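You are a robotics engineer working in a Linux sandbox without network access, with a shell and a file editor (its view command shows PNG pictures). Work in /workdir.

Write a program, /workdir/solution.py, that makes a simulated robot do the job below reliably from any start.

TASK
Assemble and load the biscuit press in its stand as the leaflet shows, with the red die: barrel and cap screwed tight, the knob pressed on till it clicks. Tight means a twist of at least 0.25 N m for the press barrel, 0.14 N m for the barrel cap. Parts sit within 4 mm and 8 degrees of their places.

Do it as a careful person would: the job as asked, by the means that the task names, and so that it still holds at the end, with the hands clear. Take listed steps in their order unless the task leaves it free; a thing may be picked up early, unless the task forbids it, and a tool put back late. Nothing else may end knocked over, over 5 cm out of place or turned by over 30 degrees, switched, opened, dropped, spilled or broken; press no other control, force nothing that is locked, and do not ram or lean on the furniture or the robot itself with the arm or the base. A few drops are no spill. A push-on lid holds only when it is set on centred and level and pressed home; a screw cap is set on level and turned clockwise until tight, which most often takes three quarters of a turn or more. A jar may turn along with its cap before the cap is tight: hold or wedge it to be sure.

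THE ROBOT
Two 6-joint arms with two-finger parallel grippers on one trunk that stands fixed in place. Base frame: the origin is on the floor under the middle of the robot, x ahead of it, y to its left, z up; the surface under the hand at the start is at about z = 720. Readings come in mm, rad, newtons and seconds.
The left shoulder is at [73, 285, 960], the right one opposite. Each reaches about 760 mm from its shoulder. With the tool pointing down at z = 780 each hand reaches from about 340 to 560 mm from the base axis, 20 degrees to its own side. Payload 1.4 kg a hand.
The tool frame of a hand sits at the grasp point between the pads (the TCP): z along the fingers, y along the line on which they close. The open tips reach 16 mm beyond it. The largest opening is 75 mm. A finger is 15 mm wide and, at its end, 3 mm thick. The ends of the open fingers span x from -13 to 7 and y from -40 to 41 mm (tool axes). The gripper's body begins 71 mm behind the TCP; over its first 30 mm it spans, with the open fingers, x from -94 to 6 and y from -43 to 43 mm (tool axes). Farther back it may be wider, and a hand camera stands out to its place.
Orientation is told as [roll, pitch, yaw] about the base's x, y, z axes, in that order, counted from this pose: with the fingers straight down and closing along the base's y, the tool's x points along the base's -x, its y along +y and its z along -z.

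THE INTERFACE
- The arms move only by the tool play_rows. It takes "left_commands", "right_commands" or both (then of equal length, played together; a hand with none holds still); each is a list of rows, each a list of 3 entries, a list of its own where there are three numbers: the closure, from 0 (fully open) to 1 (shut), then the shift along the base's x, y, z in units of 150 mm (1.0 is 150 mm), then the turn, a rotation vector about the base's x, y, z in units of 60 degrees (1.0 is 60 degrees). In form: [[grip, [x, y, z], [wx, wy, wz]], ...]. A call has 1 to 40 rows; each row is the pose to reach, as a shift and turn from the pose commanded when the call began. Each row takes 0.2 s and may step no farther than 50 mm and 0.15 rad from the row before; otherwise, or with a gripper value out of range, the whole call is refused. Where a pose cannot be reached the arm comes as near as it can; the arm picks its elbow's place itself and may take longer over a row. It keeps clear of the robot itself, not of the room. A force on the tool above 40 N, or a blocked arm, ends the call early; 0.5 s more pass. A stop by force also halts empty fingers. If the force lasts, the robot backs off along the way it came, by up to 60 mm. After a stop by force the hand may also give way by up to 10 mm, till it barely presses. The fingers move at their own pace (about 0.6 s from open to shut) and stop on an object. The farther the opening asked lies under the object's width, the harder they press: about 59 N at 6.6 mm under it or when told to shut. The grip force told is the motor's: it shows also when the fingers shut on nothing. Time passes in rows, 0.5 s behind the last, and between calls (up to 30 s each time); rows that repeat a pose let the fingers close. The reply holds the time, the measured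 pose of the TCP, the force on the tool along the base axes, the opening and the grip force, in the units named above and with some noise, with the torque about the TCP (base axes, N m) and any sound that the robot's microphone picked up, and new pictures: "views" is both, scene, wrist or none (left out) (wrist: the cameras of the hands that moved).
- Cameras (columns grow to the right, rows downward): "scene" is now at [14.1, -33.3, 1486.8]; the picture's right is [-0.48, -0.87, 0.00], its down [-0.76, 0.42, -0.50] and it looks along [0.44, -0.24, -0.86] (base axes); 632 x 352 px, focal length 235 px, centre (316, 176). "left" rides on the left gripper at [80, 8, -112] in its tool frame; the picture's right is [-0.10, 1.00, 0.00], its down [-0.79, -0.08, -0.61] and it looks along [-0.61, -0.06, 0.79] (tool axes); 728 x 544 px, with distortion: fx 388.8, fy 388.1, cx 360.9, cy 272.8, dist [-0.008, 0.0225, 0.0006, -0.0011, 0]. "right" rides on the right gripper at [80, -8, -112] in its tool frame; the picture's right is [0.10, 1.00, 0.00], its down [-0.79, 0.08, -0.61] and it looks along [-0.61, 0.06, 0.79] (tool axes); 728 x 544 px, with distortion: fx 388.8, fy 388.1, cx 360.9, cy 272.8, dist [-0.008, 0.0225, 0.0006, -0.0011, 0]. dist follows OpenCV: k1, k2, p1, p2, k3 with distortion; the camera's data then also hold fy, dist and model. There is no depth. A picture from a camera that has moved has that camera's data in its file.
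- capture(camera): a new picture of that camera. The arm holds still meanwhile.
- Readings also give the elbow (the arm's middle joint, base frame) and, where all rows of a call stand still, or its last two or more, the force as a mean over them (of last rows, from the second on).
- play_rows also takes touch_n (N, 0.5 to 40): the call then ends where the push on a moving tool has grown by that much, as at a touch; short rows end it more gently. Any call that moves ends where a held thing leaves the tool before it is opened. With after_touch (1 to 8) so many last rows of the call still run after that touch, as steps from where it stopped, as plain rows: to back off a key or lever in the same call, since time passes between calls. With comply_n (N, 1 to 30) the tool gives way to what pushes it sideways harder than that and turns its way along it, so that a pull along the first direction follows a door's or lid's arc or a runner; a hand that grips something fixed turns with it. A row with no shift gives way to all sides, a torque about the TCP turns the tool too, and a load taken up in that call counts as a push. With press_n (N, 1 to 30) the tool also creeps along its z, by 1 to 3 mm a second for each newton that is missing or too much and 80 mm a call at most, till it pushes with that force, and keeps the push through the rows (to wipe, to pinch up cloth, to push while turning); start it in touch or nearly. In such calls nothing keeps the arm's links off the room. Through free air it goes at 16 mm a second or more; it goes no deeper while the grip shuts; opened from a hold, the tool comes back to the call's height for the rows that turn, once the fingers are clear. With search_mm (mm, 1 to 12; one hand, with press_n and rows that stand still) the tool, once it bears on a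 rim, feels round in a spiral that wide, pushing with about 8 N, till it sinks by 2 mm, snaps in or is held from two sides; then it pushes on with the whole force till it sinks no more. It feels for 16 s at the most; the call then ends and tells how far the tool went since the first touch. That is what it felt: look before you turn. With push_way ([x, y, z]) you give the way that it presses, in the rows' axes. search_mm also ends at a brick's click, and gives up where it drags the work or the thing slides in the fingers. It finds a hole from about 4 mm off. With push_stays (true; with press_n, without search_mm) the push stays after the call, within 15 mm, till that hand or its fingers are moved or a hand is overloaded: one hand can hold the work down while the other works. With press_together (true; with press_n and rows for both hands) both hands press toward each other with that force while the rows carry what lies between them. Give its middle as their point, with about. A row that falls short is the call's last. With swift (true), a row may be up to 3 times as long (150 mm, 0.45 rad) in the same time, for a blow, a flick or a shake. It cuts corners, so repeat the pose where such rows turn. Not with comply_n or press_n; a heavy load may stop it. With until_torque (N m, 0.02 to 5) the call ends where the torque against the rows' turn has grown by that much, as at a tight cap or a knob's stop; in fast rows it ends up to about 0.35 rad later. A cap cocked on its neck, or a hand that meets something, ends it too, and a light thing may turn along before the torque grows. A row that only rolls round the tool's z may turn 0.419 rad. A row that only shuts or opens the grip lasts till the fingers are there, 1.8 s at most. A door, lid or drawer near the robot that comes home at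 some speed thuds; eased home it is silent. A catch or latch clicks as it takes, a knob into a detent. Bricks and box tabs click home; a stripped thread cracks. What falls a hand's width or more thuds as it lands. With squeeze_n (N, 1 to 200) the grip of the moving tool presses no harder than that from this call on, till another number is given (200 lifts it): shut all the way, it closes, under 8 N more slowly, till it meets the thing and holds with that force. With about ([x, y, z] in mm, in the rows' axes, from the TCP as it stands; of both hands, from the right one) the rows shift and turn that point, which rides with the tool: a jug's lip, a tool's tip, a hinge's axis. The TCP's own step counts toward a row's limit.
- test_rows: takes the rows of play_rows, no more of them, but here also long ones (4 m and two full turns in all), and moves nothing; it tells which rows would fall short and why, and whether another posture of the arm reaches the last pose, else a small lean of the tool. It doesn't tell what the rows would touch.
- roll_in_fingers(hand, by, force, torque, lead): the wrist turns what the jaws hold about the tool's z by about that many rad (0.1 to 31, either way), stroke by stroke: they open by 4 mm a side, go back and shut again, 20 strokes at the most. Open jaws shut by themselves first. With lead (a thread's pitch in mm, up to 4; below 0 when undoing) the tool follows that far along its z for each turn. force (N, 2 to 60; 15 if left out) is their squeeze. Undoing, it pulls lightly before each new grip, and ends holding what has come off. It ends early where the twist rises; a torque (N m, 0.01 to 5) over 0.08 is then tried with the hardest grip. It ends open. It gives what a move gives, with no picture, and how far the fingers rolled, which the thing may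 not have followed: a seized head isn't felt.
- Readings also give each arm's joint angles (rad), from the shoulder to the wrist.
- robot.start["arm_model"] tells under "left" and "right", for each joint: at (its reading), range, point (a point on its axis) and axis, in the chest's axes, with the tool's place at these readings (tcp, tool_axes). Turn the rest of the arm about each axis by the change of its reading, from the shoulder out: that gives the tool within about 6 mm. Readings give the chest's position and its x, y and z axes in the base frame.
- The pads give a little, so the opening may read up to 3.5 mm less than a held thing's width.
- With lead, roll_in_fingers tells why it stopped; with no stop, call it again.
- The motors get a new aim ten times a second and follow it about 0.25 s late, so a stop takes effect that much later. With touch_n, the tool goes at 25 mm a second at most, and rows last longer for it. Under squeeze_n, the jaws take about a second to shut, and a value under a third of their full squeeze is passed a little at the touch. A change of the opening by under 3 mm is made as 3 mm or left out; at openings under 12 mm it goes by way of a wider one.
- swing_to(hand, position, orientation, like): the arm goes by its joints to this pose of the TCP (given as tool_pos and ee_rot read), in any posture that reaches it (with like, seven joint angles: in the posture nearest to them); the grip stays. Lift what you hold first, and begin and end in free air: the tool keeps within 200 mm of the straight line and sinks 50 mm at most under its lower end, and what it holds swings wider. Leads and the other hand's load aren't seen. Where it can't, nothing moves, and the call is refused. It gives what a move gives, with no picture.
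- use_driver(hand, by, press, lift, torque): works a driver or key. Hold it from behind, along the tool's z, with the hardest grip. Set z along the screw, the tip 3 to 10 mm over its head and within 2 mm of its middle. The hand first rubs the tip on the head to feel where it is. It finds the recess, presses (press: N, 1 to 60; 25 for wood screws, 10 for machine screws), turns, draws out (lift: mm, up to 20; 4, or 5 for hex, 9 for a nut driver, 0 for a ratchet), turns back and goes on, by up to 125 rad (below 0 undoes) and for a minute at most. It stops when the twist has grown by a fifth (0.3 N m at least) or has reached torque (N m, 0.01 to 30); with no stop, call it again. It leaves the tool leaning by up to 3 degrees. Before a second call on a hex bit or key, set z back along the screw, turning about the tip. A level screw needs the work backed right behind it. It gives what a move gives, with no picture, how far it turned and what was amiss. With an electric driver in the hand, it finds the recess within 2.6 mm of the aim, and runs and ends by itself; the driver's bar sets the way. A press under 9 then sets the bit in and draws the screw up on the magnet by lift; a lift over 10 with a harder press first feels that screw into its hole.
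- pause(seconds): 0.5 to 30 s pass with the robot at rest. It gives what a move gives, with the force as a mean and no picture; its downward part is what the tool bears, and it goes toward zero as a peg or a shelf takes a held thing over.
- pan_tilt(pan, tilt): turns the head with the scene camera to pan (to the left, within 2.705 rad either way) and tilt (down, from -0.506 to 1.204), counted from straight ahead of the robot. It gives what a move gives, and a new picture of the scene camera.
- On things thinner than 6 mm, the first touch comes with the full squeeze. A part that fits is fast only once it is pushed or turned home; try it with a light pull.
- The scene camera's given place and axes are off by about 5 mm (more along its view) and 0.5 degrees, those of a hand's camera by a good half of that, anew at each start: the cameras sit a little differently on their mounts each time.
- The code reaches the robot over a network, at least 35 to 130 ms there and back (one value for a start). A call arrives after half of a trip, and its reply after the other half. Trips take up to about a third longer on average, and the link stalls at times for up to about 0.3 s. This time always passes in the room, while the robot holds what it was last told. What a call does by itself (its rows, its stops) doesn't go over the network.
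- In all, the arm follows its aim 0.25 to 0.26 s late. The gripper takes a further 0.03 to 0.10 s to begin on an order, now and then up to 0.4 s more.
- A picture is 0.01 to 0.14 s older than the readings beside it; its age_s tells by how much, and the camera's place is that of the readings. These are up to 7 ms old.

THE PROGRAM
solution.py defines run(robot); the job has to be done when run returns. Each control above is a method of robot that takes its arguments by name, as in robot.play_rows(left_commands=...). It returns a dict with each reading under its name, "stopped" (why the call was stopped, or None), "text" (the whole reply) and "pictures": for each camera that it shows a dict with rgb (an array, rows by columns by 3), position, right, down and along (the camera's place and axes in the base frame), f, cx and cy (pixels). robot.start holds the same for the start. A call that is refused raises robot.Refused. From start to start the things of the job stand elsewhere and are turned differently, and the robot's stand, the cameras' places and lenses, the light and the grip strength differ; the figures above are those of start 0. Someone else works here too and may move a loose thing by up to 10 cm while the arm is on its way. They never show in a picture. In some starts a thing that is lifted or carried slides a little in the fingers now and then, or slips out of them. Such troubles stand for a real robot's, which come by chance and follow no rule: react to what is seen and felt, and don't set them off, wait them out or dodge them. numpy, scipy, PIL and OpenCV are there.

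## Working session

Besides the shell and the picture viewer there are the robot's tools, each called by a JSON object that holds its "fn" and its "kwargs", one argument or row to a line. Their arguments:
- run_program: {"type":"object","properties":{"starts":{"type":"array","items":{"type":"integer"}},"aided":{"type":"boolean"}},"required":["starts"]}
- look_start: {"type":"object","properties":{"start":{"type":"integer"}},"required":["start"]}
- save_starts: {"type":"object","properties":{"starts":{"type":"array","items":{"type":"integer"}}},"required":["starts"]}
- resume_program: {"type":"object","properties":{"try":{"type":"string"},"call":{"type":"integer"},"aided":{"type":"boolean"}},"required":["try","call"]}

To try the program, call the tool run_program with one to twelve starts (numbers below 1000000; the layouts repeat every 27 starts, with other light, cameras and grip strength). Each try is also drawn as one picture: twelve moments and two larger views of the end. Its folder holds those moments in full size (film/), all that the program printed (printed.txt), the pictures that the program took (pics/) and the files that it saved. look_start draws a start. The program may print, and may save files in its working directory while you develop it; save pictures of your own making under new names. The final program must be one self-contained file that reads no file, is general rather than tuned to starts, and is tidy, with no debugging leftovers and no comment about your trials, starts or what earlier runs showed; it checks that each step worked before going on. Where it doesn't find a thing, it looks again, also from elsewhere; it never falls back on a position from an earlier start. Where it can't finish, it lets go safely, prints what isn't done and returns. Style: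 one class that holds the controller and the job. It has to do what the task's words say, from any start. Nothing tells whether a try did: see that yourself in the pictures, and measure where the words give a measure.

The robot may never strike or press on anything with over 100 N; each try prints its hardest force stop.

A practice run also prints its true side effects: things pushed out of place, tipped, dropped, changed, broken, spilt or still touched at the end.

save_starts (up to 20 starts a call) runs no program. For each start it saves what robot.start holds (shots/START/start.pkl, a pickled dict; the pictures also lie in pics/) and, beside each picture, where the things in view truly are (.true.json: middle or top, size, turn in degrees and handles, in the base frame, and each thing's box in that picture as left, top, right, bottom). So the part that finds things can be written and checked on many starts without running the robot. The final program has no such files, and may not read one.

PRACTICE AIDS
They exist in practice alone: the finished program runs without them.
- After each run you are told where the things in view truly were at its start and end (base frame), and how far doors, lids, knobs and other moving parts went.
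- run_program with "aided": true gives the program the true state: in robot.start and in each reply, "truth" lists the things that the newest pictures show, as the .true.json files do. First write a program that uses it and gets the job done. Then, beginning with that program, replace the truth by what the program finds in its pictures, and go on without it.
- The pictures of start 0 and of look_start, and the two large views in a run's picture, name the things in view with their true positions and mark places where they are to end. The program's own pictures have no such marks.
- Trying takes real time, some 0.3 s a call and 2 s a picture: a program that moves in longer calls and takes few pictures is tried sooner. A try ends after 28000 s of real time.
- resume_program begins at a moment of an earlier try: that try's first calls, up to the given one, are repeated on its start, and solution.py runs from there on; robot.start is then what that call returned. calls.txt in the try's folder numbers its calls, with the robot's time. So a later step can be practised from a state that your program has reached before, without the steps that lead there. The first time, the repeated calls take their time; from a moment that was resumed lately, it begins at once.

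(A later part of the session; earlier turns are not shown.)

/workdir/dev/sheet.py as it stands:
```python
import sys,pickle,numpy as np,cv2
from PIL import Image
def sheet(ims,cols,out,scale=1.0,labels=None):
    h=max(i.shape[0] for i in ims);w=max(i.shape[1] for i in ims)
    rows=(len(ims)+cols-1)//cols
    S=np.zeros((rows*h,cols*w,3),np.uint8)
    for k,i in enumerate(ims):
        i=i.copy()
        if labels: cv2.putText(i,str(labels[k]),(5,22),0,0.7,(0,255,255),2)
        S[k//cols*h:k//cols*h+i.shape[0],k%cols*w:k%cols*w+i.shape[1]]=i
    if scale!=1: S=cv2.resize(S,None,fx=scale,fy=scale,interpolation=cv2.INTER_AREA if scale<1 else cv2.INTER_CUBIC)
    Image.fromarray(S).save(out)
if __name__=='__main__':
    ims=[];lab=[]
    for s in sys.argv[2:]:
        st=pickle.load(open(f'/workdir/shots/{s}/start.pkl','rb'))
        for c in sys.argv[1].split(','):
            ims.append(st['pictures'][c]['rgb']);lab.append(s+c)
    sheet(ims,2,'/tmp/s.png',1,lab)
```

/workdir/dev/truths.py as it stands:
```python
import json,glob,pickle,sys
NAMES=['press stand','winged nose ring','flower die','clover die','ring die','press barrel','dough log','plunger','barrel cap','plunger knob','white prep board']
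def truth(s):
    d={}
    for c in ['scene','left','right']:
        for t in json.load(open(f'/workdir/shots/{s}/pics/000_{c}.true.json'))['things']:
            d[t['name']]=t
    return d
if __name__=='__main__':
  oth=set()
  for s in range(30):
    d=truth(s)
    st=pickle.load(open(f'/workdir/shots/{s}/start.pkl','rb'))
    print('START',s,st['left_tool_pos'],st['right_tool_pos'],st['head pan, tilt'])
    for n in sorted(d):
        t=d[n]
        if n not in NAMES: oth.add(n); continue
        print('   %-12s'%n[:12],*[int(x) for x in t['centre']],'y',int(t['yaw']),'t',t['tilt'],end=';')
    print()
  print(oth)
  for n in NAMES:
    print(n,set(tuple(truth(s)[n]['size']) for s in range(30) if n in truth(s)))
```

View /tmp/s.png

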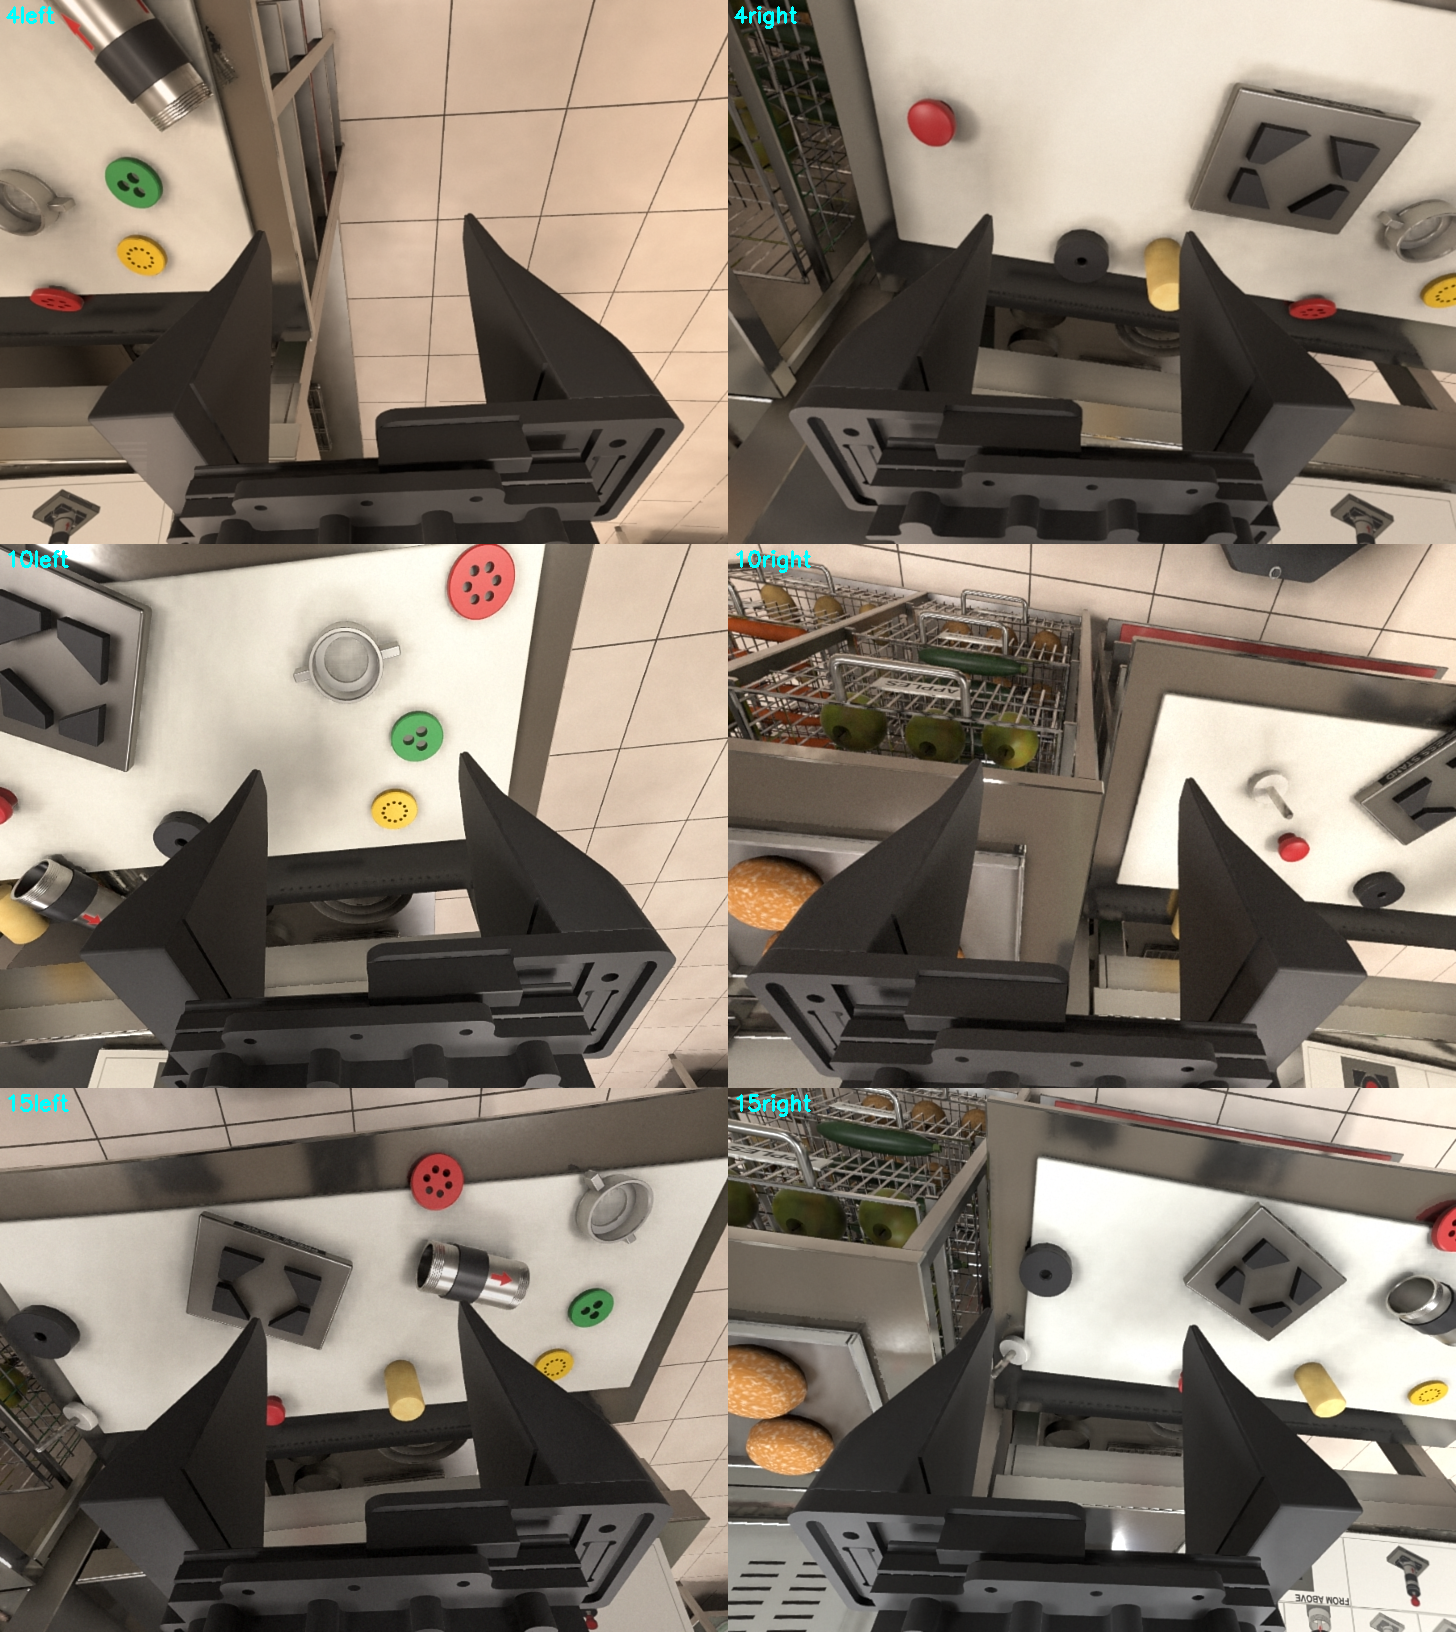

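{"fn": "look_start", "kwargs": {
  "start": 4
}}

```text
t: 0.0
left_tool_pos: [350.0, 493.8, 954.2]
left_ee_rot: [0.023, -0.012, 0.0]
left_wrist_force: [0.2, -0.1, 0.3]
left_moment: [-0.01, 0.03, 0.01]
left_gripper_width: 75.0
left_finger_force: 0.1
left_joint angles: [-0.52, 0.426, 0.0, 1.407, 1.288, 1.585, -0.52]
left_elbow: [172.0, 364.1, 1200.0]
right_tool_pos: [351.1, -181.0, 950.3]
right_ee_rot: [0.003, 0.0, -0.002]
right_wrist_force: [-0.4, 0.3, -0.8]
right_moment: [0.0, 0.02, -0.01]
right_gripper_width: 75.0
right_finger_force: 0.1
right_joint angles: [0.34, 0.323, 0.0, 1.566, 1.253, 1.567, 0.342]
right_elbow: [158.0, -265.1, 1210.0]
chest position: [-0.1, 0.1, 960.2]
chest axes: [[1.0, -0.0002, 0.0], [0.0002, 1.0, 0.0], [0.0, 0.0, 1.0]]
head pan, tilt: [-0.056, 1.019]
pictures: runs/003_start4/pics/000_scene.png, runs/003_start4/pics/000_right.png, runs/003_start4/pics/000_left.png
```

View /workdir/runs/003_start4/pics/000_scene.png

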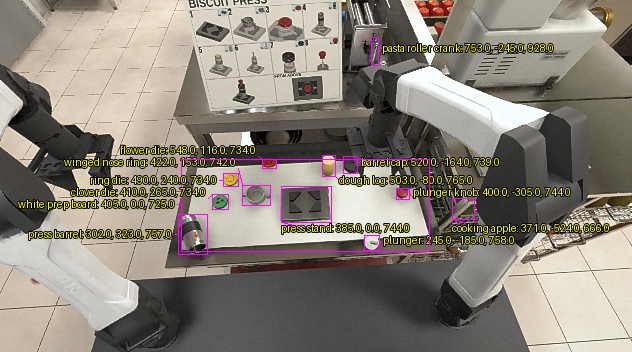

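```bash
cd /workdir; python3 - <<'E'
import sys;sys.path.insert(0,'dev')
from sheet import *
ims=[pickle.load(open(f'/workdir/shots/{s}/start.pkl','rb'))['pictures']['scene']['rgb'] for s in [1,2,6,10,14,17,19,22]]
sheet(ims,2,'/tmp/s.png',1.15,[1,2,6,10,14,17,19,22])
E
grep -h -o '{"name": "biscuit press leaflet"[^}]*}' shots/*/pics/*.true.json | head -5;  grep -h -o '{"name": "pasta[^}]*}' shots/*/pics/*.true.json | head -3
```

```text
{"name": "biscuit press leaflet", "centre": [612.0, 446.0, 1005.0], "size": [420.0, 193.0, 265.0], "yaw": -46.0, "tilt": 0, "foot_top_z": [873.0, 1138.0], "box": [546, 353, 740, 556]}
{"name": "biscuit press leaflet", "centre": [612.0, 446.0, 1005.0], "size": [420.0, 193.0, 265.0], "yaw": -46.0, "tilt": 0, "foot_top_z": [873.0, 1138.0], "box": [645, 450, 740, 556]}
{"name": "biscuit press leaflet", "centre": [612.0, 446.0, 1005.0], "size": [420.0, 193.0, 265.0], "yaw": -46.0, "tilt": 0, "foot_top_z": [873.0, 1138.0], "box": [43, 0, 243, 111]}
{"name": "biscuit press leaflet", "centre": [629.0, 416.0, 1006.0], "size": [420.0, 193.0, 265.0], "yaw": -44.0, "tilt": 1, "foot_top_z": [871.0, 1142.0], "box": [553, 279, 740, 556]}
{"name": "biscuit press leaflet", "centre": [629.0, 416.0, 1006.0], "size": [420.0, 193.0, 265.0], "yaw": -44.0, "tilt": 1, "foot_top_z": [871.0, 1142.0], "box": [571, 423, 740, 556]}
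{"name": "pasta roller crank", "centre": [703.0, -295.0, 928.0], "handles": [[688.0, -295.0, 915.0]], "moves": "turns", "axis": [-1.0, 0.0, 0.0], "pivot": [768.0, -295.0, 1000.0], "now": -0.0, "shut_open": [0.0, 360.0]}
{"name": "pasta roller crank", "centre": [703.0, -295.0, 928.0], "handles": [[688.0, -295.0, 915.0]], "moves": "turns", "axis": [-1.0, 0.0, 0.0], "pivot": [768.0, -295.0, 1000.0], "now": -0.0, "shut_open": [0.0, 360.0]}
{"name": "pasta roller crank", "centre": [703.0, -295.0, 928.0], "handles": [[688.0, -295.0, 915.0]], "moves": "turns", "axis": [-1.0, 0.0, 0.0], "pivot": [768.0, -295.0, 1000.0], "now": -0.0, "shut_open": [0.0, 360.0], "box": [401, 31, 415, 80]}
```

View /tmp/s.png

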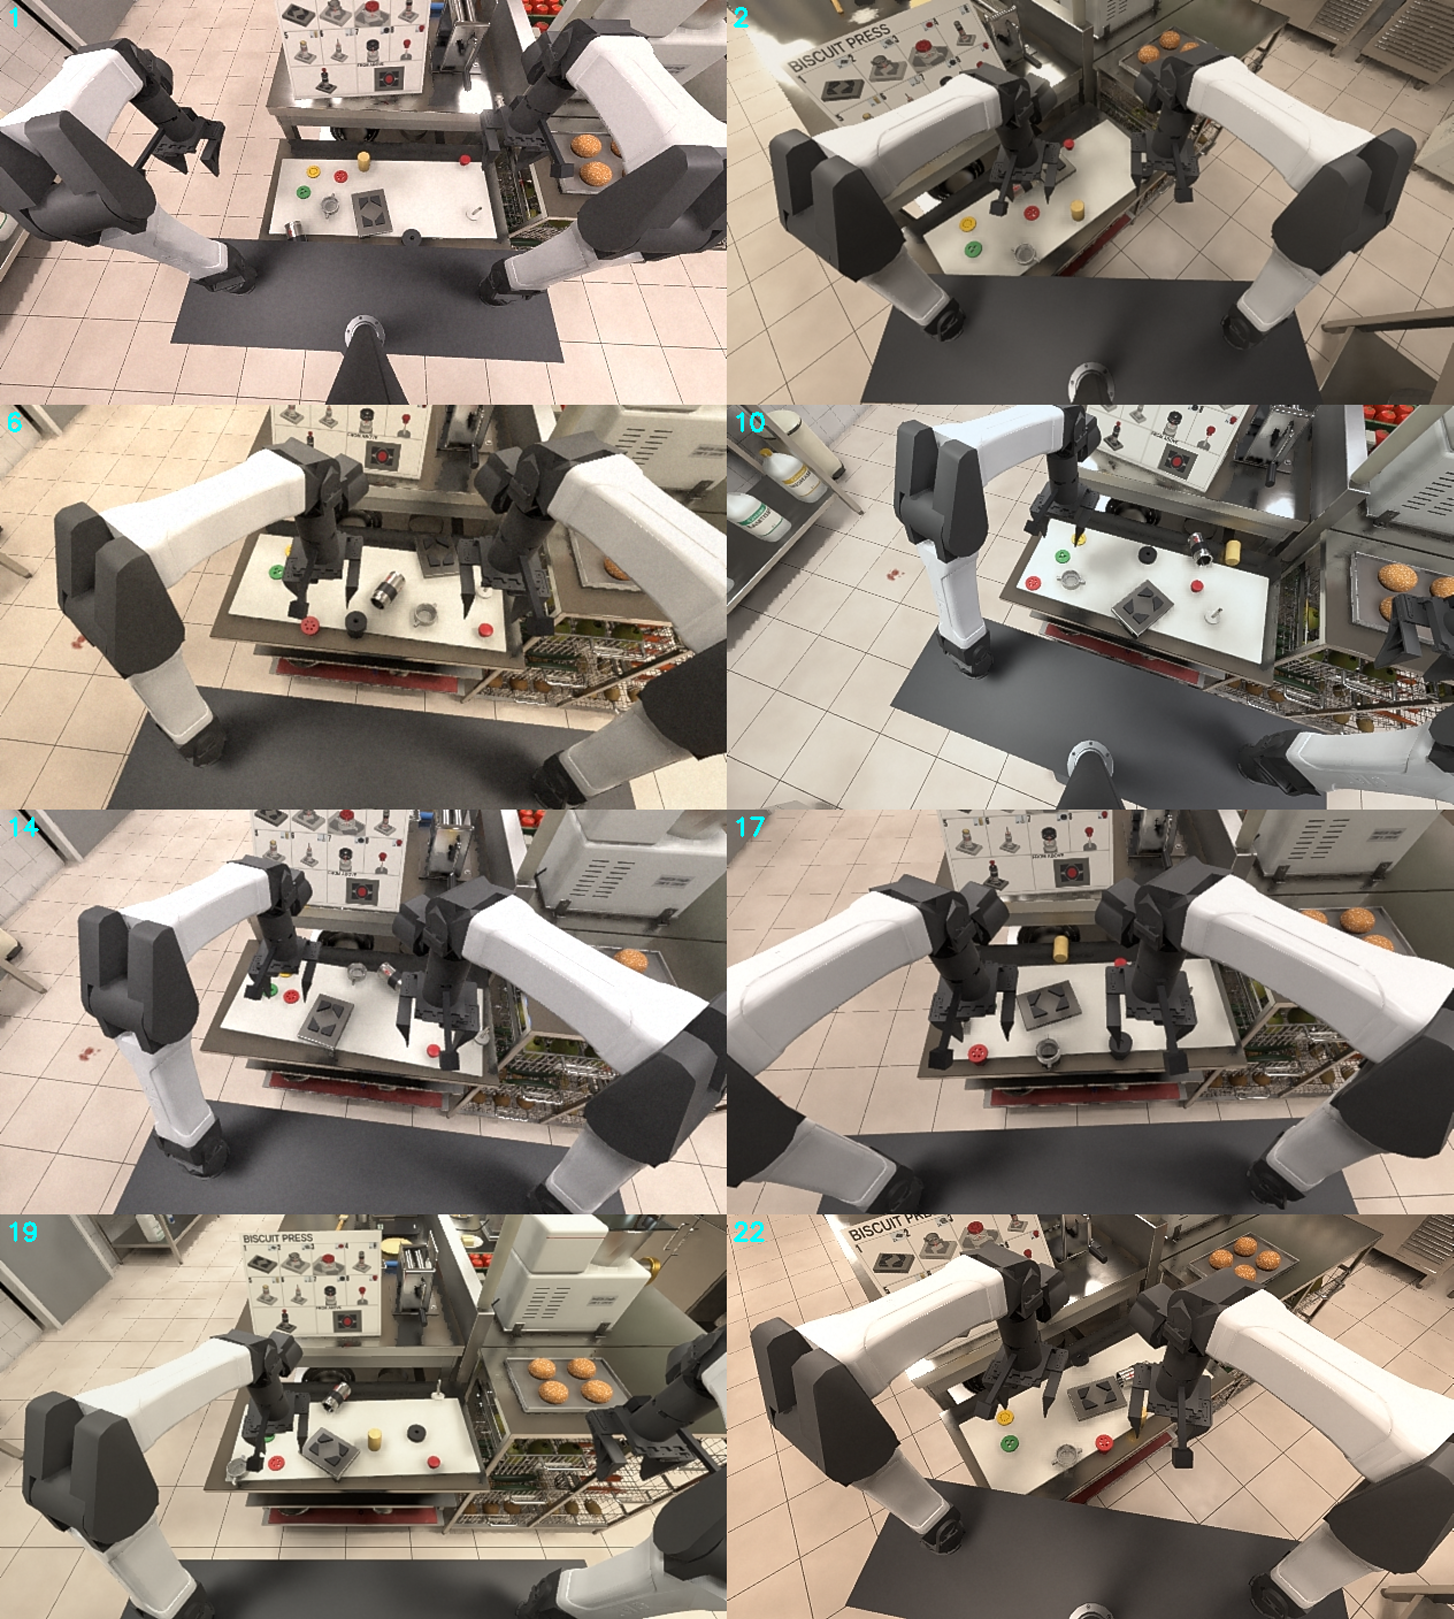

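```bash
cd /workdir
cat > dev/kin.py <<'E'
import numpy as np
from scipy.spatial.transform import Rotation as Rot
DOWN=np.diag([-1.,1,-1])
def rv(v): return Rot.from_rotvec(v).as_matrix()
def vr(R): return Rot.from_matrix(R).as_rotvec()
def rpy(a): return Rot.from_euler('xyz',a).as_matrix()@DOWN
def torpy(R): return Rot.from_matrix(R@DOWN).as_euler('xyz')
J=[0,1,3,4,5,6]
class Arm:
    def __init__(s,m,chest):
        s.q0=np.array(m['at'])[J]; s.rng=np.array(m['range'])[J]
        s.pt=np.array(m['point'])[J]+chest; s.ax=np.array(m['axis'])[J]; s.ax/=np.linalg.norm(s.ax,axis=1)[:,None]
        s.tcp=np.array(m['tcp'])+chest; s.R0=Rot.from_matrix(np.array(m['tool_axes']).T).as_matrix()
    def fk(s,q,full=False):
        R=np.eye(3);t=np.zeros(3);P=[];A=[]
        for i in range(6):
            P.append(R@s.pt[i]+t);A.append(R@s.ax[i])
            r=rv(s.ax[i]*(q[i]-s.q0[i])); t=t+R@(s.pt[i]-r@s.pt[i]); R=R@r
        p=R@s.tcp+t; R=R@s.R0
        return (p,R,np.array(P),np.array(A)) if full else (p,R)
E
python3 - <<'E'
import sys,pickle;sys.path.insert(0,'dev')
from kin import *
np.set_printoptions(precision=3,suppress=True)
for s in [0,4,19]:
    st=pickle.load(open(f'shots/{s}/start.pkl','rb'))
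    for h in ['left','right']:
        a=Arm(st['arm_model'][h],np.array([0,0,960.]))
        p,R,P,A=a.fk([0,0,np.pi/2,np.pi/2,np.pi/2,0],True)
        print(s,h,p,R.ravel());print(P.ravel());print(A.ravel())
        print(np.abs(rpy(st[h+'_ee_rot'])-a.R0).max())
        pc=st['pictures'][h];Rc=np.array([pc['right'],pc['down'],pc['along']]).T
        print('cam',a.R0.T@(pc['position']-a.tcp),(a.R0.T@Rc).ravel(),pc['f'],pc['fy'],pc['cx'],pc['cy'],pc['dist'])
    print({k:v for k,v in st['pictures']['scene'].items() if k!='rgb'})
E
```

```text
0 left [ 280.988  300.034 1043.708] [-1. -0.  0. -0.  1. -0. -0. -0. -1.]
[  60.     300.     919.1     80.001  300.028  960.      80.028  300.014
 1223.981  324.951  299.964 1284.024  364.538  299.988 1210.027  324.995
  300.057 1174.714]
[ 0.  0. -1. -0.  1.  0. -0.  1.  0. -0.  1. -0.  1.  0.  0. -0.  0.  1.]
0.0005144033657468001
cam [  80.451    8.053 -110.288] [-0.098 -0.787 -0.609  0.995 -0.077 -0.061  0.001 -0.612  0.791] 388.8 388.1 360.9 272.8 [-0.008  0.022  0.001 -0.001  0.   ]
0 right [ 281.007 -300.035 1043.727] [-1. -0. -0. -0.  1. -0.  0. -0. -1.]
[  60.    -300.     919.1     80.006 -299.926  960.      79.985 -299.942
 1223.978  324.924 -299.963 1284.021  364.475 -300.002 1209.997  324.938
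 -299.987 1174.72 ]
[ 0.  0.  1. -0.  1.  0. -0.  1. -0. -0.  1.  0. -1. -0.  0. -0. -0. -1.]
0.0006001790410766119
cam [  80.532   -7.099 -110.779] [ 0.097 -0.787 -0.609  0.995  0.077  0.059  0.001 -0.612  0.791] 388.8 388.1 360.9 272.8 [-0.008  0.022  0.001 -0.001  0.   ]
{'position': array([  14.1,  -33.3, 1486.8]), 'right': array([-0.484, -0.875,  0.   ]), 'down': array([-0.756,  0.418, -0.504]), 'along': array([ 0.441, -0.244, -0.864]), 'f': 235.2, 'cx': 316.0, 'cy': 176.0, 'age_s': 0.024}
4 left [ 281.01   300.031 1043.719] [-1. -0. -0. -0.  1.  0.  0.  0. -1.]
[  60.     300.     919.1     80.019  299.936  960.      80.015  299.966
 1224.023  325.032  299.957 1283.982  364.437  300.002 1210.041  325.014
  300.024 1174.655]
[ 0.  0. -1. -0.  1.  0. -0.  1.  0. -0.  1.  0.  1.  0. -0.  0. -0.  1.]
0.0008981412080448468
cam [  79.747    7.533 -110.277] [-0.099 -0.787 -0.609  0.995 -0.079 -0.061 -0.    -0.612  0.791] 388.8 388.1 360.9 272.8 [-0.008  0.022  0.001 -0.001  0.   ]
4 right [ 280.958 -300.051 1043.707] [-1.  0. -0.  0.  1.  0.  0.  0. -1.]
[  60.    -300.     919.1     79.958 -299.96   960.      80.016 -300.001
 1224.02   325.073 -299.965 1284.017  364.461 -300.034 1209.99   325.03
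 -299.963 1174.717]
[ 0.  0.  1.  0.  1.  0.  0.  1. -0.  0.  1. -0. -1.  0.  0. -0.  0. -1.]
0.001100407349656558
cam [  80.126   -8.472 -110.999] [ 0.096 -0.787 -0.609  0.995  0.076  0.059 -0.    -0.612  0.791] 388.8 388.1 360.9 272.8 [-0.008  0.022  0.001 -0.001  0.   ]
{'position': array([  24.2,   -3.9, 1488.4]), 'right': array([-0.055, -0.999,  0.   ]), 'down': array([-0.851,  0.047, -0.523]), 'along': array([ 0.522, -0.029, -0.852]), 'f': 268.1, 'cx': 316.0, 'cy': 176.0, 'age_s': 0.039}
19 left [ 280.979  300.026 1043.714] [-1. -0. -0. -0.  1. -0.  0. -0. -1.]
[  60.     300.     919.1     80.052  299.969  960.      80.06   300.037
 1223.95   324.974  299.982 1283.998  364.523  299.986 1209.98   325.036
  300.063 1174.63 ]
[ 0.  0. -1. -0.  1.  0. -0.  1.  0. -0.  1.  0.  1.  0. -0.  0.  0.  1.]
0.00030218562496773377
cam [  80.048    8.013 -110.074] [-0.097 -0.788 -0.609  0.995 -0.077 -0.059 -0.    -0.611  0.791] 388.8 388.1 360.9 272.8 [-0.008  0.022  0.001 -0.001  0.   ]
19 right [ 281.034 -299.985 1043.657] [-1.  0. -0.  0.  1.  0.  0.  0. -1.]
[  60.    -300.     919.1     79.949 -299.968  960.      80.059 -299.992
 1224.028  325.028 -299.94  1284.021  364.478 -299.978 1209.957  325.039
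 -299.988 1174.705]
[ 0.  0.  1. -0.  1.  0. -0.  1.  0. -0.  1.  0. -1. -0.  0. -0. -0. -1.]
0.0006840021831450473
cam [  79.4     -7.923 -110.754] [ 0.098 -0.787 -0.609  0.995  0.077  0.06  -0.001 -0.612  0.791] 388.8 388.1 360.9 272.8 [-0.008  0.022  0.001 -0.001  0.   ]
{'position': array([  31.5,    0.1, 1497. ]), 'right': array([ 0.001, -1.   ,  0.   ]), 'down': array([-0.786, -0.001, -0.618]), 'along': array([ 0.618,  0.001, -0.786]), 'f': 258.0, 'cx': 316.0, 'cy': 176.0, 'age_s': 0.027}
```

```bash
cd /workdir; cat > dev/kin.py <<'E'
import numpy as np
from scipy.spatial.transform import Rotation as Rot
DOWN=np.diag([-1.,1,-1])
def rv(v): return Rot.from_rotvec(v).as_matrix()
def vr(R): return Rot.from_matrix(R).as_rotvec()
def rpy(a): return Rot.from_euler('xyz',a).as_matrix()@DOWN
def torpy(R): return Rot.from_matrix(R@DOWN).as_euler('xyz')
def Rx(a): c,s=np.cos(a),np.sin(a); return np.array([[1,0,0],[0,c,-s],[0,s,c]])
def Ry(a): c,s=np.cos(a),np.sin(a); return np.array([[c,0,s],[0,1,0],[-s,0,c]])
def Rz(a): c,s=np.cos(a),np.sin(a); return np.array([[c,-s,0],[s,c,0],[0,0,1]])
SIDE={'left':1,'right':-1}
J=[0,1,3,4,5,6]
# canonical angles: a1 about +z, a2,a3,a4 about +y (as read), a5 about +x (0 straight), a6 about +z(up)
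def canon(h,q):
    q=np.asarray(q,float)
    if len(q)==7: q=q[J]
    s=SIDE[h]; return np.array([-s*q[0],q[1],q[2],q[3],s*(q[4]-np.pi/2),s*q[5]])
LO=np.array([-2.5,-1.53589,0.03491,-1.53589,-1.53589,-2.05949]);HI=np.array([2.5,2.05949,3.05433,1.53589,1.53589,2.05949])
def fk(h,a,full=False):
    R=Rz(a[0]);p=np.array([60,300.*SIDE[h],960])
    P=[p];A=[R[:,2]]
    p=p+R@[20,0,0];P.append(p);A.append(R[:,1]);R=R@Ry(a[1])
    p=p+R@[0,0,264];P.append(p);A.append(R[:,1]);R=R@Ry(a[2]-np.pi/2)
    p=p+R@[245,0,60];P.append(p);A.append(R[:,1]);R=R@Ry(a[3]-np.pi/2)
    p=p+R@[39.5,0,-74];P.append(p);A.append(R[:,0]);R=R@Rx(a[4])
    P.append(p);A.append(R[:,2]);R=R@Rz(a[5])
    p=p+R@[-44,0,-166.3]
    return (p,R@DOWN,np.array(P),np.array(A)) if full else (p,R@DOWN)
def ik(h,p,R):
    w=p-166.3*R[:,2]-44*R[:,0]-[60,300*SIDE[h],960]
    a1=np.arctan2(w[1],w[0]);M=Rz(-a1)@R@DOWN
    a5=np.arcsin(np.clip(-M[1,2],-1,1));ph=np.arctan2(M[0,2],M[2,2]);a6=np.arctan2(M[1,0],M[1,1])
    j=np.array([np.hypot(w[0],w[1])-20,0,w[2]])-Ry(ph)@[39.5,0,-74]
    d=np.hypot(j[0],j[2]);L1=264;L2=np.hypot(245,60)
    c=(d*d-L1*L1-L2*L2)/(2*L1*L2)
    if abs(c)>1: return None
    b=np.arccos(c);a3=b+np.arctan2(60,245)
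    a2=np.arctan2(j[0],j[2])-np.arctan2(L2*np.sin(b),L1+L2*c)
    return np.array([a1,a2,a3,ph+np.pi-a2-a3,a5,a6])
E
python3 - <<'E'
import sys,pickle;sys.path.insert(0,'dev')
from kin import *
np.set_printoptions(precision=3,suppress=True)
for s in [0,4,19]:
    st=pickle.load(open(f'shots/{s}/start.pkl','rb'))
    for h in ['left','right']:
        a=canon(h,st['arm_model'][h]['at']);p,R=fk(h,a)
        print(p-st[h+'_tool_pos'],vr(R@rpy(st[h+'_ee_rot']).T),ik(h,p,R)-a)
print(set((st['pictures'][h]['f'],st['pictures'][h]['cx'],tuple(st['pictures'][h]['dist'].tolist())) for s in range(30) for st in [pickle.load(open(f'shots/{s}/start.pkl','rb'))] for h in ['left','right']))
E
cat > dev/base.py <<'E'
import pickle,time,sys
sys.path.insert(0,'/workdir/dev')
from kin import *
np.set_printoptions(precision=2,suppress=True,linewidth=200)
class Dev:
    def __init__(s,robot):
        s.r=robot;s.last=robot.start;s.log=[('start',{},robot.start,None)]
        s.cmd={h:s.pose(h) for h in SIDE};s.g={h:1-s.last[h+'_gripper_width']/75 for h in SIDE}
    def pose(s,h): return np.array(s.last[h+'_tool_pos'],float),rpy(s.last[h+'_ee_rot'])
    def call(s,name,**k):
        t=time.time();r=getattr(s.r,name)(**k)
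        if 'left_tool_pos' in r: s.last=r
        s.log.append((name,k,r,{h:(c[0].copy(),c[1].copy()) for h,c in s.cmd.items()}));s.dt=time.time()-t
        return r
    def rows(s,h,p,R,g=None,step=30,ang=0.12,hold=0):
        p0,R0=s.cmd[h];d=np.array(p,float)-p0;w=vr(R@R0.T)
        if g is not None: s.g[h]=g
        n=int(max(1,np.ceil(np.linalg.norm(d)/step),np.ceil(np.linalg.norm(w)/ang)))
        rows=[[float(s.g[h]),(d*k/n/150).tolist(),(w*k/n/(np.pi/3)).tolist()] for k in list(range(1,n+1))+[n]*hold]
        s.cmd[h]=(np.array(p,float),R);return rows
    def move(s,h,p,R,g=None,step=30,ang=0.12,hold=0,**k):
        r=s.call('play_rows',**{h+'_commands':s.rows(h,p,R,g,step,ang,hold)},**k)
        if r['stopped']: print('STOP',r['stopped']); s.cmd[h]=s.pose(h)
        return r
    def show(s,h,tag=''):
        p,R=s.pose(h);c=s.cmd[h]
        print(tag,h,'t',s.last['t'],'p',p,'err',p-c[0],np.degrees(vr(R@c[1].T)),'F',s.last[h+'_wrist_force'],'M',s.last[h+'_moment'],'w',s.last[h+'_gripper_width'],s.last[h+'_finger_force'],'real %.1f'%s.dt)
    def save(s): pickle.dump(s.log,open('log.pkl','wb'))
def ori(yaw,tilt=0): return Rz(yaw)@Ry(-tilt)@DOWN
E
cat > solution.py <<'E'
import sys
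sys.path.insert(0,'/workdir/dev')
from base import *
def run(robot):
    d=Dev(robot)
    try:
        T={t['name']:t for t in robot.start['truth']}
        print(T.keys(), [a for a in dir(robot) if not a.startswith('_')])
        def view(h,name,dz,rolls,tilt=0,back=0):
            c=np.array(T[name]['centre']);top=T[name]['foot_top_z'][1]
            az=np.arctan2(c[1]-300*SIDE[h],c[0]-60)
            p0,R0=d.cmd[h]
            d.move(h,[p0[0],p0[1],max(p0[2],880)],R0)
            for i,ro in enumerate(rolls):
                R=ori(az+ro,tilt);p=np.array([c[0],c[1],top+dz])+Rz(az+ro)@[back,0,0]
                a=ik(h,p,R)
                if a is None or (a<LO).any() or (a>HI).any(): print('unreach',name,a);continue
                if i==0: d.move(h,[p[0],p[1],max(p[2],880)],R)
                d.move(h,p,R,hold=2,views='wrist');d.show(h,name)
        d.move('left',[300,380,950],ori(0.3))
        view('right','press stand',50,[0,-0.8,0.8,1.6],back=20)
        view('right','press stand',25,[0,1.2],back=30)
        view('right','plunger knob',25,[0,1.2],back=20)
        view('right','plunger knob',20,[0],tilt=0.6)
        view('right','dough log',25,[0],back=10)
        view('right','plunger',25,[0,1.2],tilt=0.2,back=10)
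        view('right','plunger',20,[0],tilt=0.6)
        d.move('right',[300,-380,950],ori(-0.3))
        view('left','winged nose ring',25,[0,0.8,-0.8],back=40)
        view('left','winged nose ring',25,[0],tilt=0.6)
        view('left','flower die',25,[0],back=40)
        view('left','flower die',35,[0],tilt=0.6)
        view('left','barrel cap',25,[0],back=40)
        view('left','barrel cap',25,[0],tilt=0.6)
        view('left','press barrel',30,[0,0.8,-0.8,1.6],back=20)
        # small steps
        h='left';p,R=d.cmd[h];p=p+[-60,0,40];d.move(h,p,R);d.show(h)
        for ax in range(3):
            for k in [1,1,1,1,1,1,-1,-1,-1,-1,-1,-1,-1,-1]:
                p=p+np.eye(3)[ax]*k;d.move(h,p,R);d.show(h,'step%d %d'%(ax,k))
        print(d.last['text'])
    finally: d.save()
E
```

```text
[ 25.495 -29.97    0.473] [0.001 0.    0.   ] [ 0. -0. -0.  0. -0. -0.]
[39.477  0.778 -0.207] [-0.001  0.    -0.   ] [-0.  0. -0.  0.  0.  0.]
[34.171 19.808  0.911] [-0.001  0.001 -0.   ] [-0.  0.  0. -0. -0.  0.]
[37.19  13.335  0.258] [-0.     0.     0.001] [-0.  0. -0.  0. -0.  0.]
[ 37.129 -13.055   1.133] [ 0. -0. -0.] [ 0. -0.  0. -0. -0. -0.]
[ 33.585 -20.839   0.604] [-0.    -0.001  0.001] [ 0. -0.  0.  0.  0. -0.]
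{(388.8, 360.9, (-0.008, 0.0225, 0.0006, -0.0011, 0.0))}
```

{"fn": "run_program", "kwargs": {
  "starts": [18],
  "aided": true
}}

```text
start 18: the program ran to its end; ended at 143 s after 98 calls; force stops 0; side effects: none; picture: runs/004_start18/film.png
truly, at the start (base frame, mm): press stand middle [477.0, -75.0, 744.0], turned -120.0 degrees; winged nose ring middle [412.0, 346.0, 742.0], turned -166.0 degrees; flower die middle [372.0, 216.0, 734.0], turned 43.0 degrees; dough log middle [466.0, -291.0, 765.0], turned -77.0 degrees; plunger middle [539.0, -341.0, 763.0], turned -82.0 degrees; press barrel middle [483.0, 97.0, 757.0], turned 173.0 degrees; barrel cap middle [364.0, 132.0, 739.0], turned 94.0 degrees; plunger knob middle [357.0, -251.0, 744.0], turned 128.0 degrees; white prep board middle [468.0, 2.0, 725.0], turned -91.0 degrees; clover die middle [479.0, 266.0, 734.0], turned -91.0 degrees; ring die middle [559.0, 240.0, 734.0], turned -91.0 degrees
truly, at the end (base frame, mm): press stand middle [477.0, -75.0, 744.0], turned -120.0 degrees; winged nose ring middle [412.0, 346.0, 742.0], turned -166.0 degrees; flower die middle [372.0, 216.0, 734.0], turned 43.0 degrees; dough log middle [466.0, -291.0, 765.0], turned -77.0 degrees; plunger middle [539.0, -341.0, 763.0], turned -82.0 degrees; press barrel middle [483.0, 97.0, 757.0], turned 173.0 degrees; barrel cap middle [364.0, 132.0, 739.0], turned 94.0 degrees; plunger knob middle [357.0, -251.0, 744.0], turned 128.0 degrees; white prep board middle [468.0, 2.0, 725.0], turned -91.0 degrees; clover die middle [479.0, 266.0, 734.0], turned -91.0 degrees; ring die middle [559.0, 240.0, 734.0], turned -91.0 degrees; sugared doughnut middle [478.0, -569.0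, 888.0]; sugared doughnut middle [570.0, -571.0, 888.0]; cooking apple middle [421.0, -524.0, 666.0], turned -8.0 degrees; doughnut tray middle [525.0, -630.0, 878.0], turned -90.0 degrees; sugared doughnut middle [480.0, -688.0, 888.0]
truly, parts that move: pasta roller crank turns from 0 (shut) to 360 (open) degrees: -0 at the start, -0 to -0 on the way, -0 at the end; cooking apple basket slides from 0 (shut) to 250 (open) mm: 0 at the start, 0 to 0 on the way, 0 at the end
1, 0.04, 0.02] w 74.9 0.0 real 0.5
step2 1 left t 135.7 p [416.9 117.6 855.5] err [-12.22   4.32  -2.5 ] [ 2.4  -0.95 -0.14] F [-2.8, 1.2, -1.1] M [-0.02, -0.07, 0.05] w 74.9 0.1 real 0.5
step2 1 left t 136.5 p [417.8 117.3 855.5] err [-11.32   4.02  -3.5 ] [ 2.36 -1.18 -0.15] F [-0.7, -0.3, -2.0] M [-0.03, -0.03, 0.0] w 74.9 0.2 real 0.5
step2 1 left t 137.3 p [417.6 117.5 857.7] err [-11.52   4.22  -2.3 ] [ 2.43 -1.02 -0.15] F [-3.8, 1.3, -0.7] M [0.0, -0.05, -0.04] w 74.9 0.0 real 0.5
step2 -1 left t 138.0 p [418.3 116.5 857.7] err [-10.82   3.22  -1.3 ] [ 2.31 -1.16 -0.26] F [0.5, 1.2, -0.6] M [-0.05, -0.03, -0.02] w 74.9 0.1 real 0.6
step2 -1 left t 138.8 p [418.3 117.5 857.6] err [-10.82   4.22  -0.4 ] [ 2.35 -1.05 -0.15] F [-4.2, 1.3, -1.6] M [-0.04, -0.04, 0.04] w 74.9 0.0 real 0.5
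step2 -1 left t 139.5 p [417.7 116.7 857.3] err [-11.42   3.42   0.3 ] [ 2.35 -1.05 -0.2 ] F [0.1, -1.0, 0.1] M [0.01, 0.04, -0.01] w 74.9 0.1 real 0.5
step2 -1 left t 140.3 p [417.4 117.3 856. ] err [-11.72   4.02   0.  ] [ 2.4  -0.95 -0.14] F [1.4, 0.2, 0.6] M [0.0, 0.03, -0.02] w 74.9 0.1 real 0.5
step2 -1 left t 141.1 p [417.8 117.2 855.9] err [-11.32   3.92   0.9 ] [ 2.35 -1.05 -0.15] F [0.2, 0.5, 0.8] M [-0.02, 0.03, 0.02] w 74.9 0.0 real 0.5
step2 -1 left t 141.8 p [417.1 117.5 855.4] err [-12.02   4.22   1.4 ] [ 2.4  -0.95 -0.14] F [1.3, -1.3, 0.2] M [0.01, 0.05, 0.0] w 74.9 0.1 real 0.5
step2 -1 left t 142.6 p [417.4 117.2 854.4] err [-11.72   3.92   1.4 ] [ 2.36 -1.18 -0.15] F [-0.5, 1.0, 0.9] M [-0.01, 0.04, 0.0] w 74.9 0.1 real 0.5
step2 -1 left t 143.3 p [417.2 116.8 853.1] err [-11.92   3.52   1.1 ] [ 2.34 -1.23 -0.15] F [0.8, 0.7, 0.2] M [0.01, 0.05, 0.0] w 74.9 0.1 real 0.7
t: 143.3
left_tool_pos: [417.2, 116.8, 853.1]
left_ee_rot: [-0.003, -0.046, 1.15]
left_wrist_force: [0.8, 0.7, 0.2]
left_moment: [0.01, 0.05, 0.0]
left_gripper_width: 74.9
left_finger_force: 0.1
left_joint angles: [0.382, 0.574, 0.0, 1.587, 0.977, 1.616, 1.532]
left_elbow: [212.1, 239.1, 1182.1]
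right_tool_pos: [263.1, -402.0, 963.3]
right_ee_rot: [0.003, -0.014, -0.121]
right_wrist_force: [-0.4, -0.4, -0.2]
right_moment: [0.01, 0.02, -0.02]
right_gripper_width: 74.9
right_finger_force: 0.1
right_joint angles: [-0.414, -0.019, 0.0, 1.909, 1.241, 1.564, -0.293]
right_elbow: [74.0, -306.0, 1224.0]
left joints allow a turn about the tool's z of: [3.665, -0.349]
chest position: [0.1, -0.0, 959.9]
chest axes: [[1.0, 0.0, 0.0], [0.0, 1.0, 0.0], [0.0, 0.0, 1.0]]
head pan, tilt: [0.122, 1.08]
```

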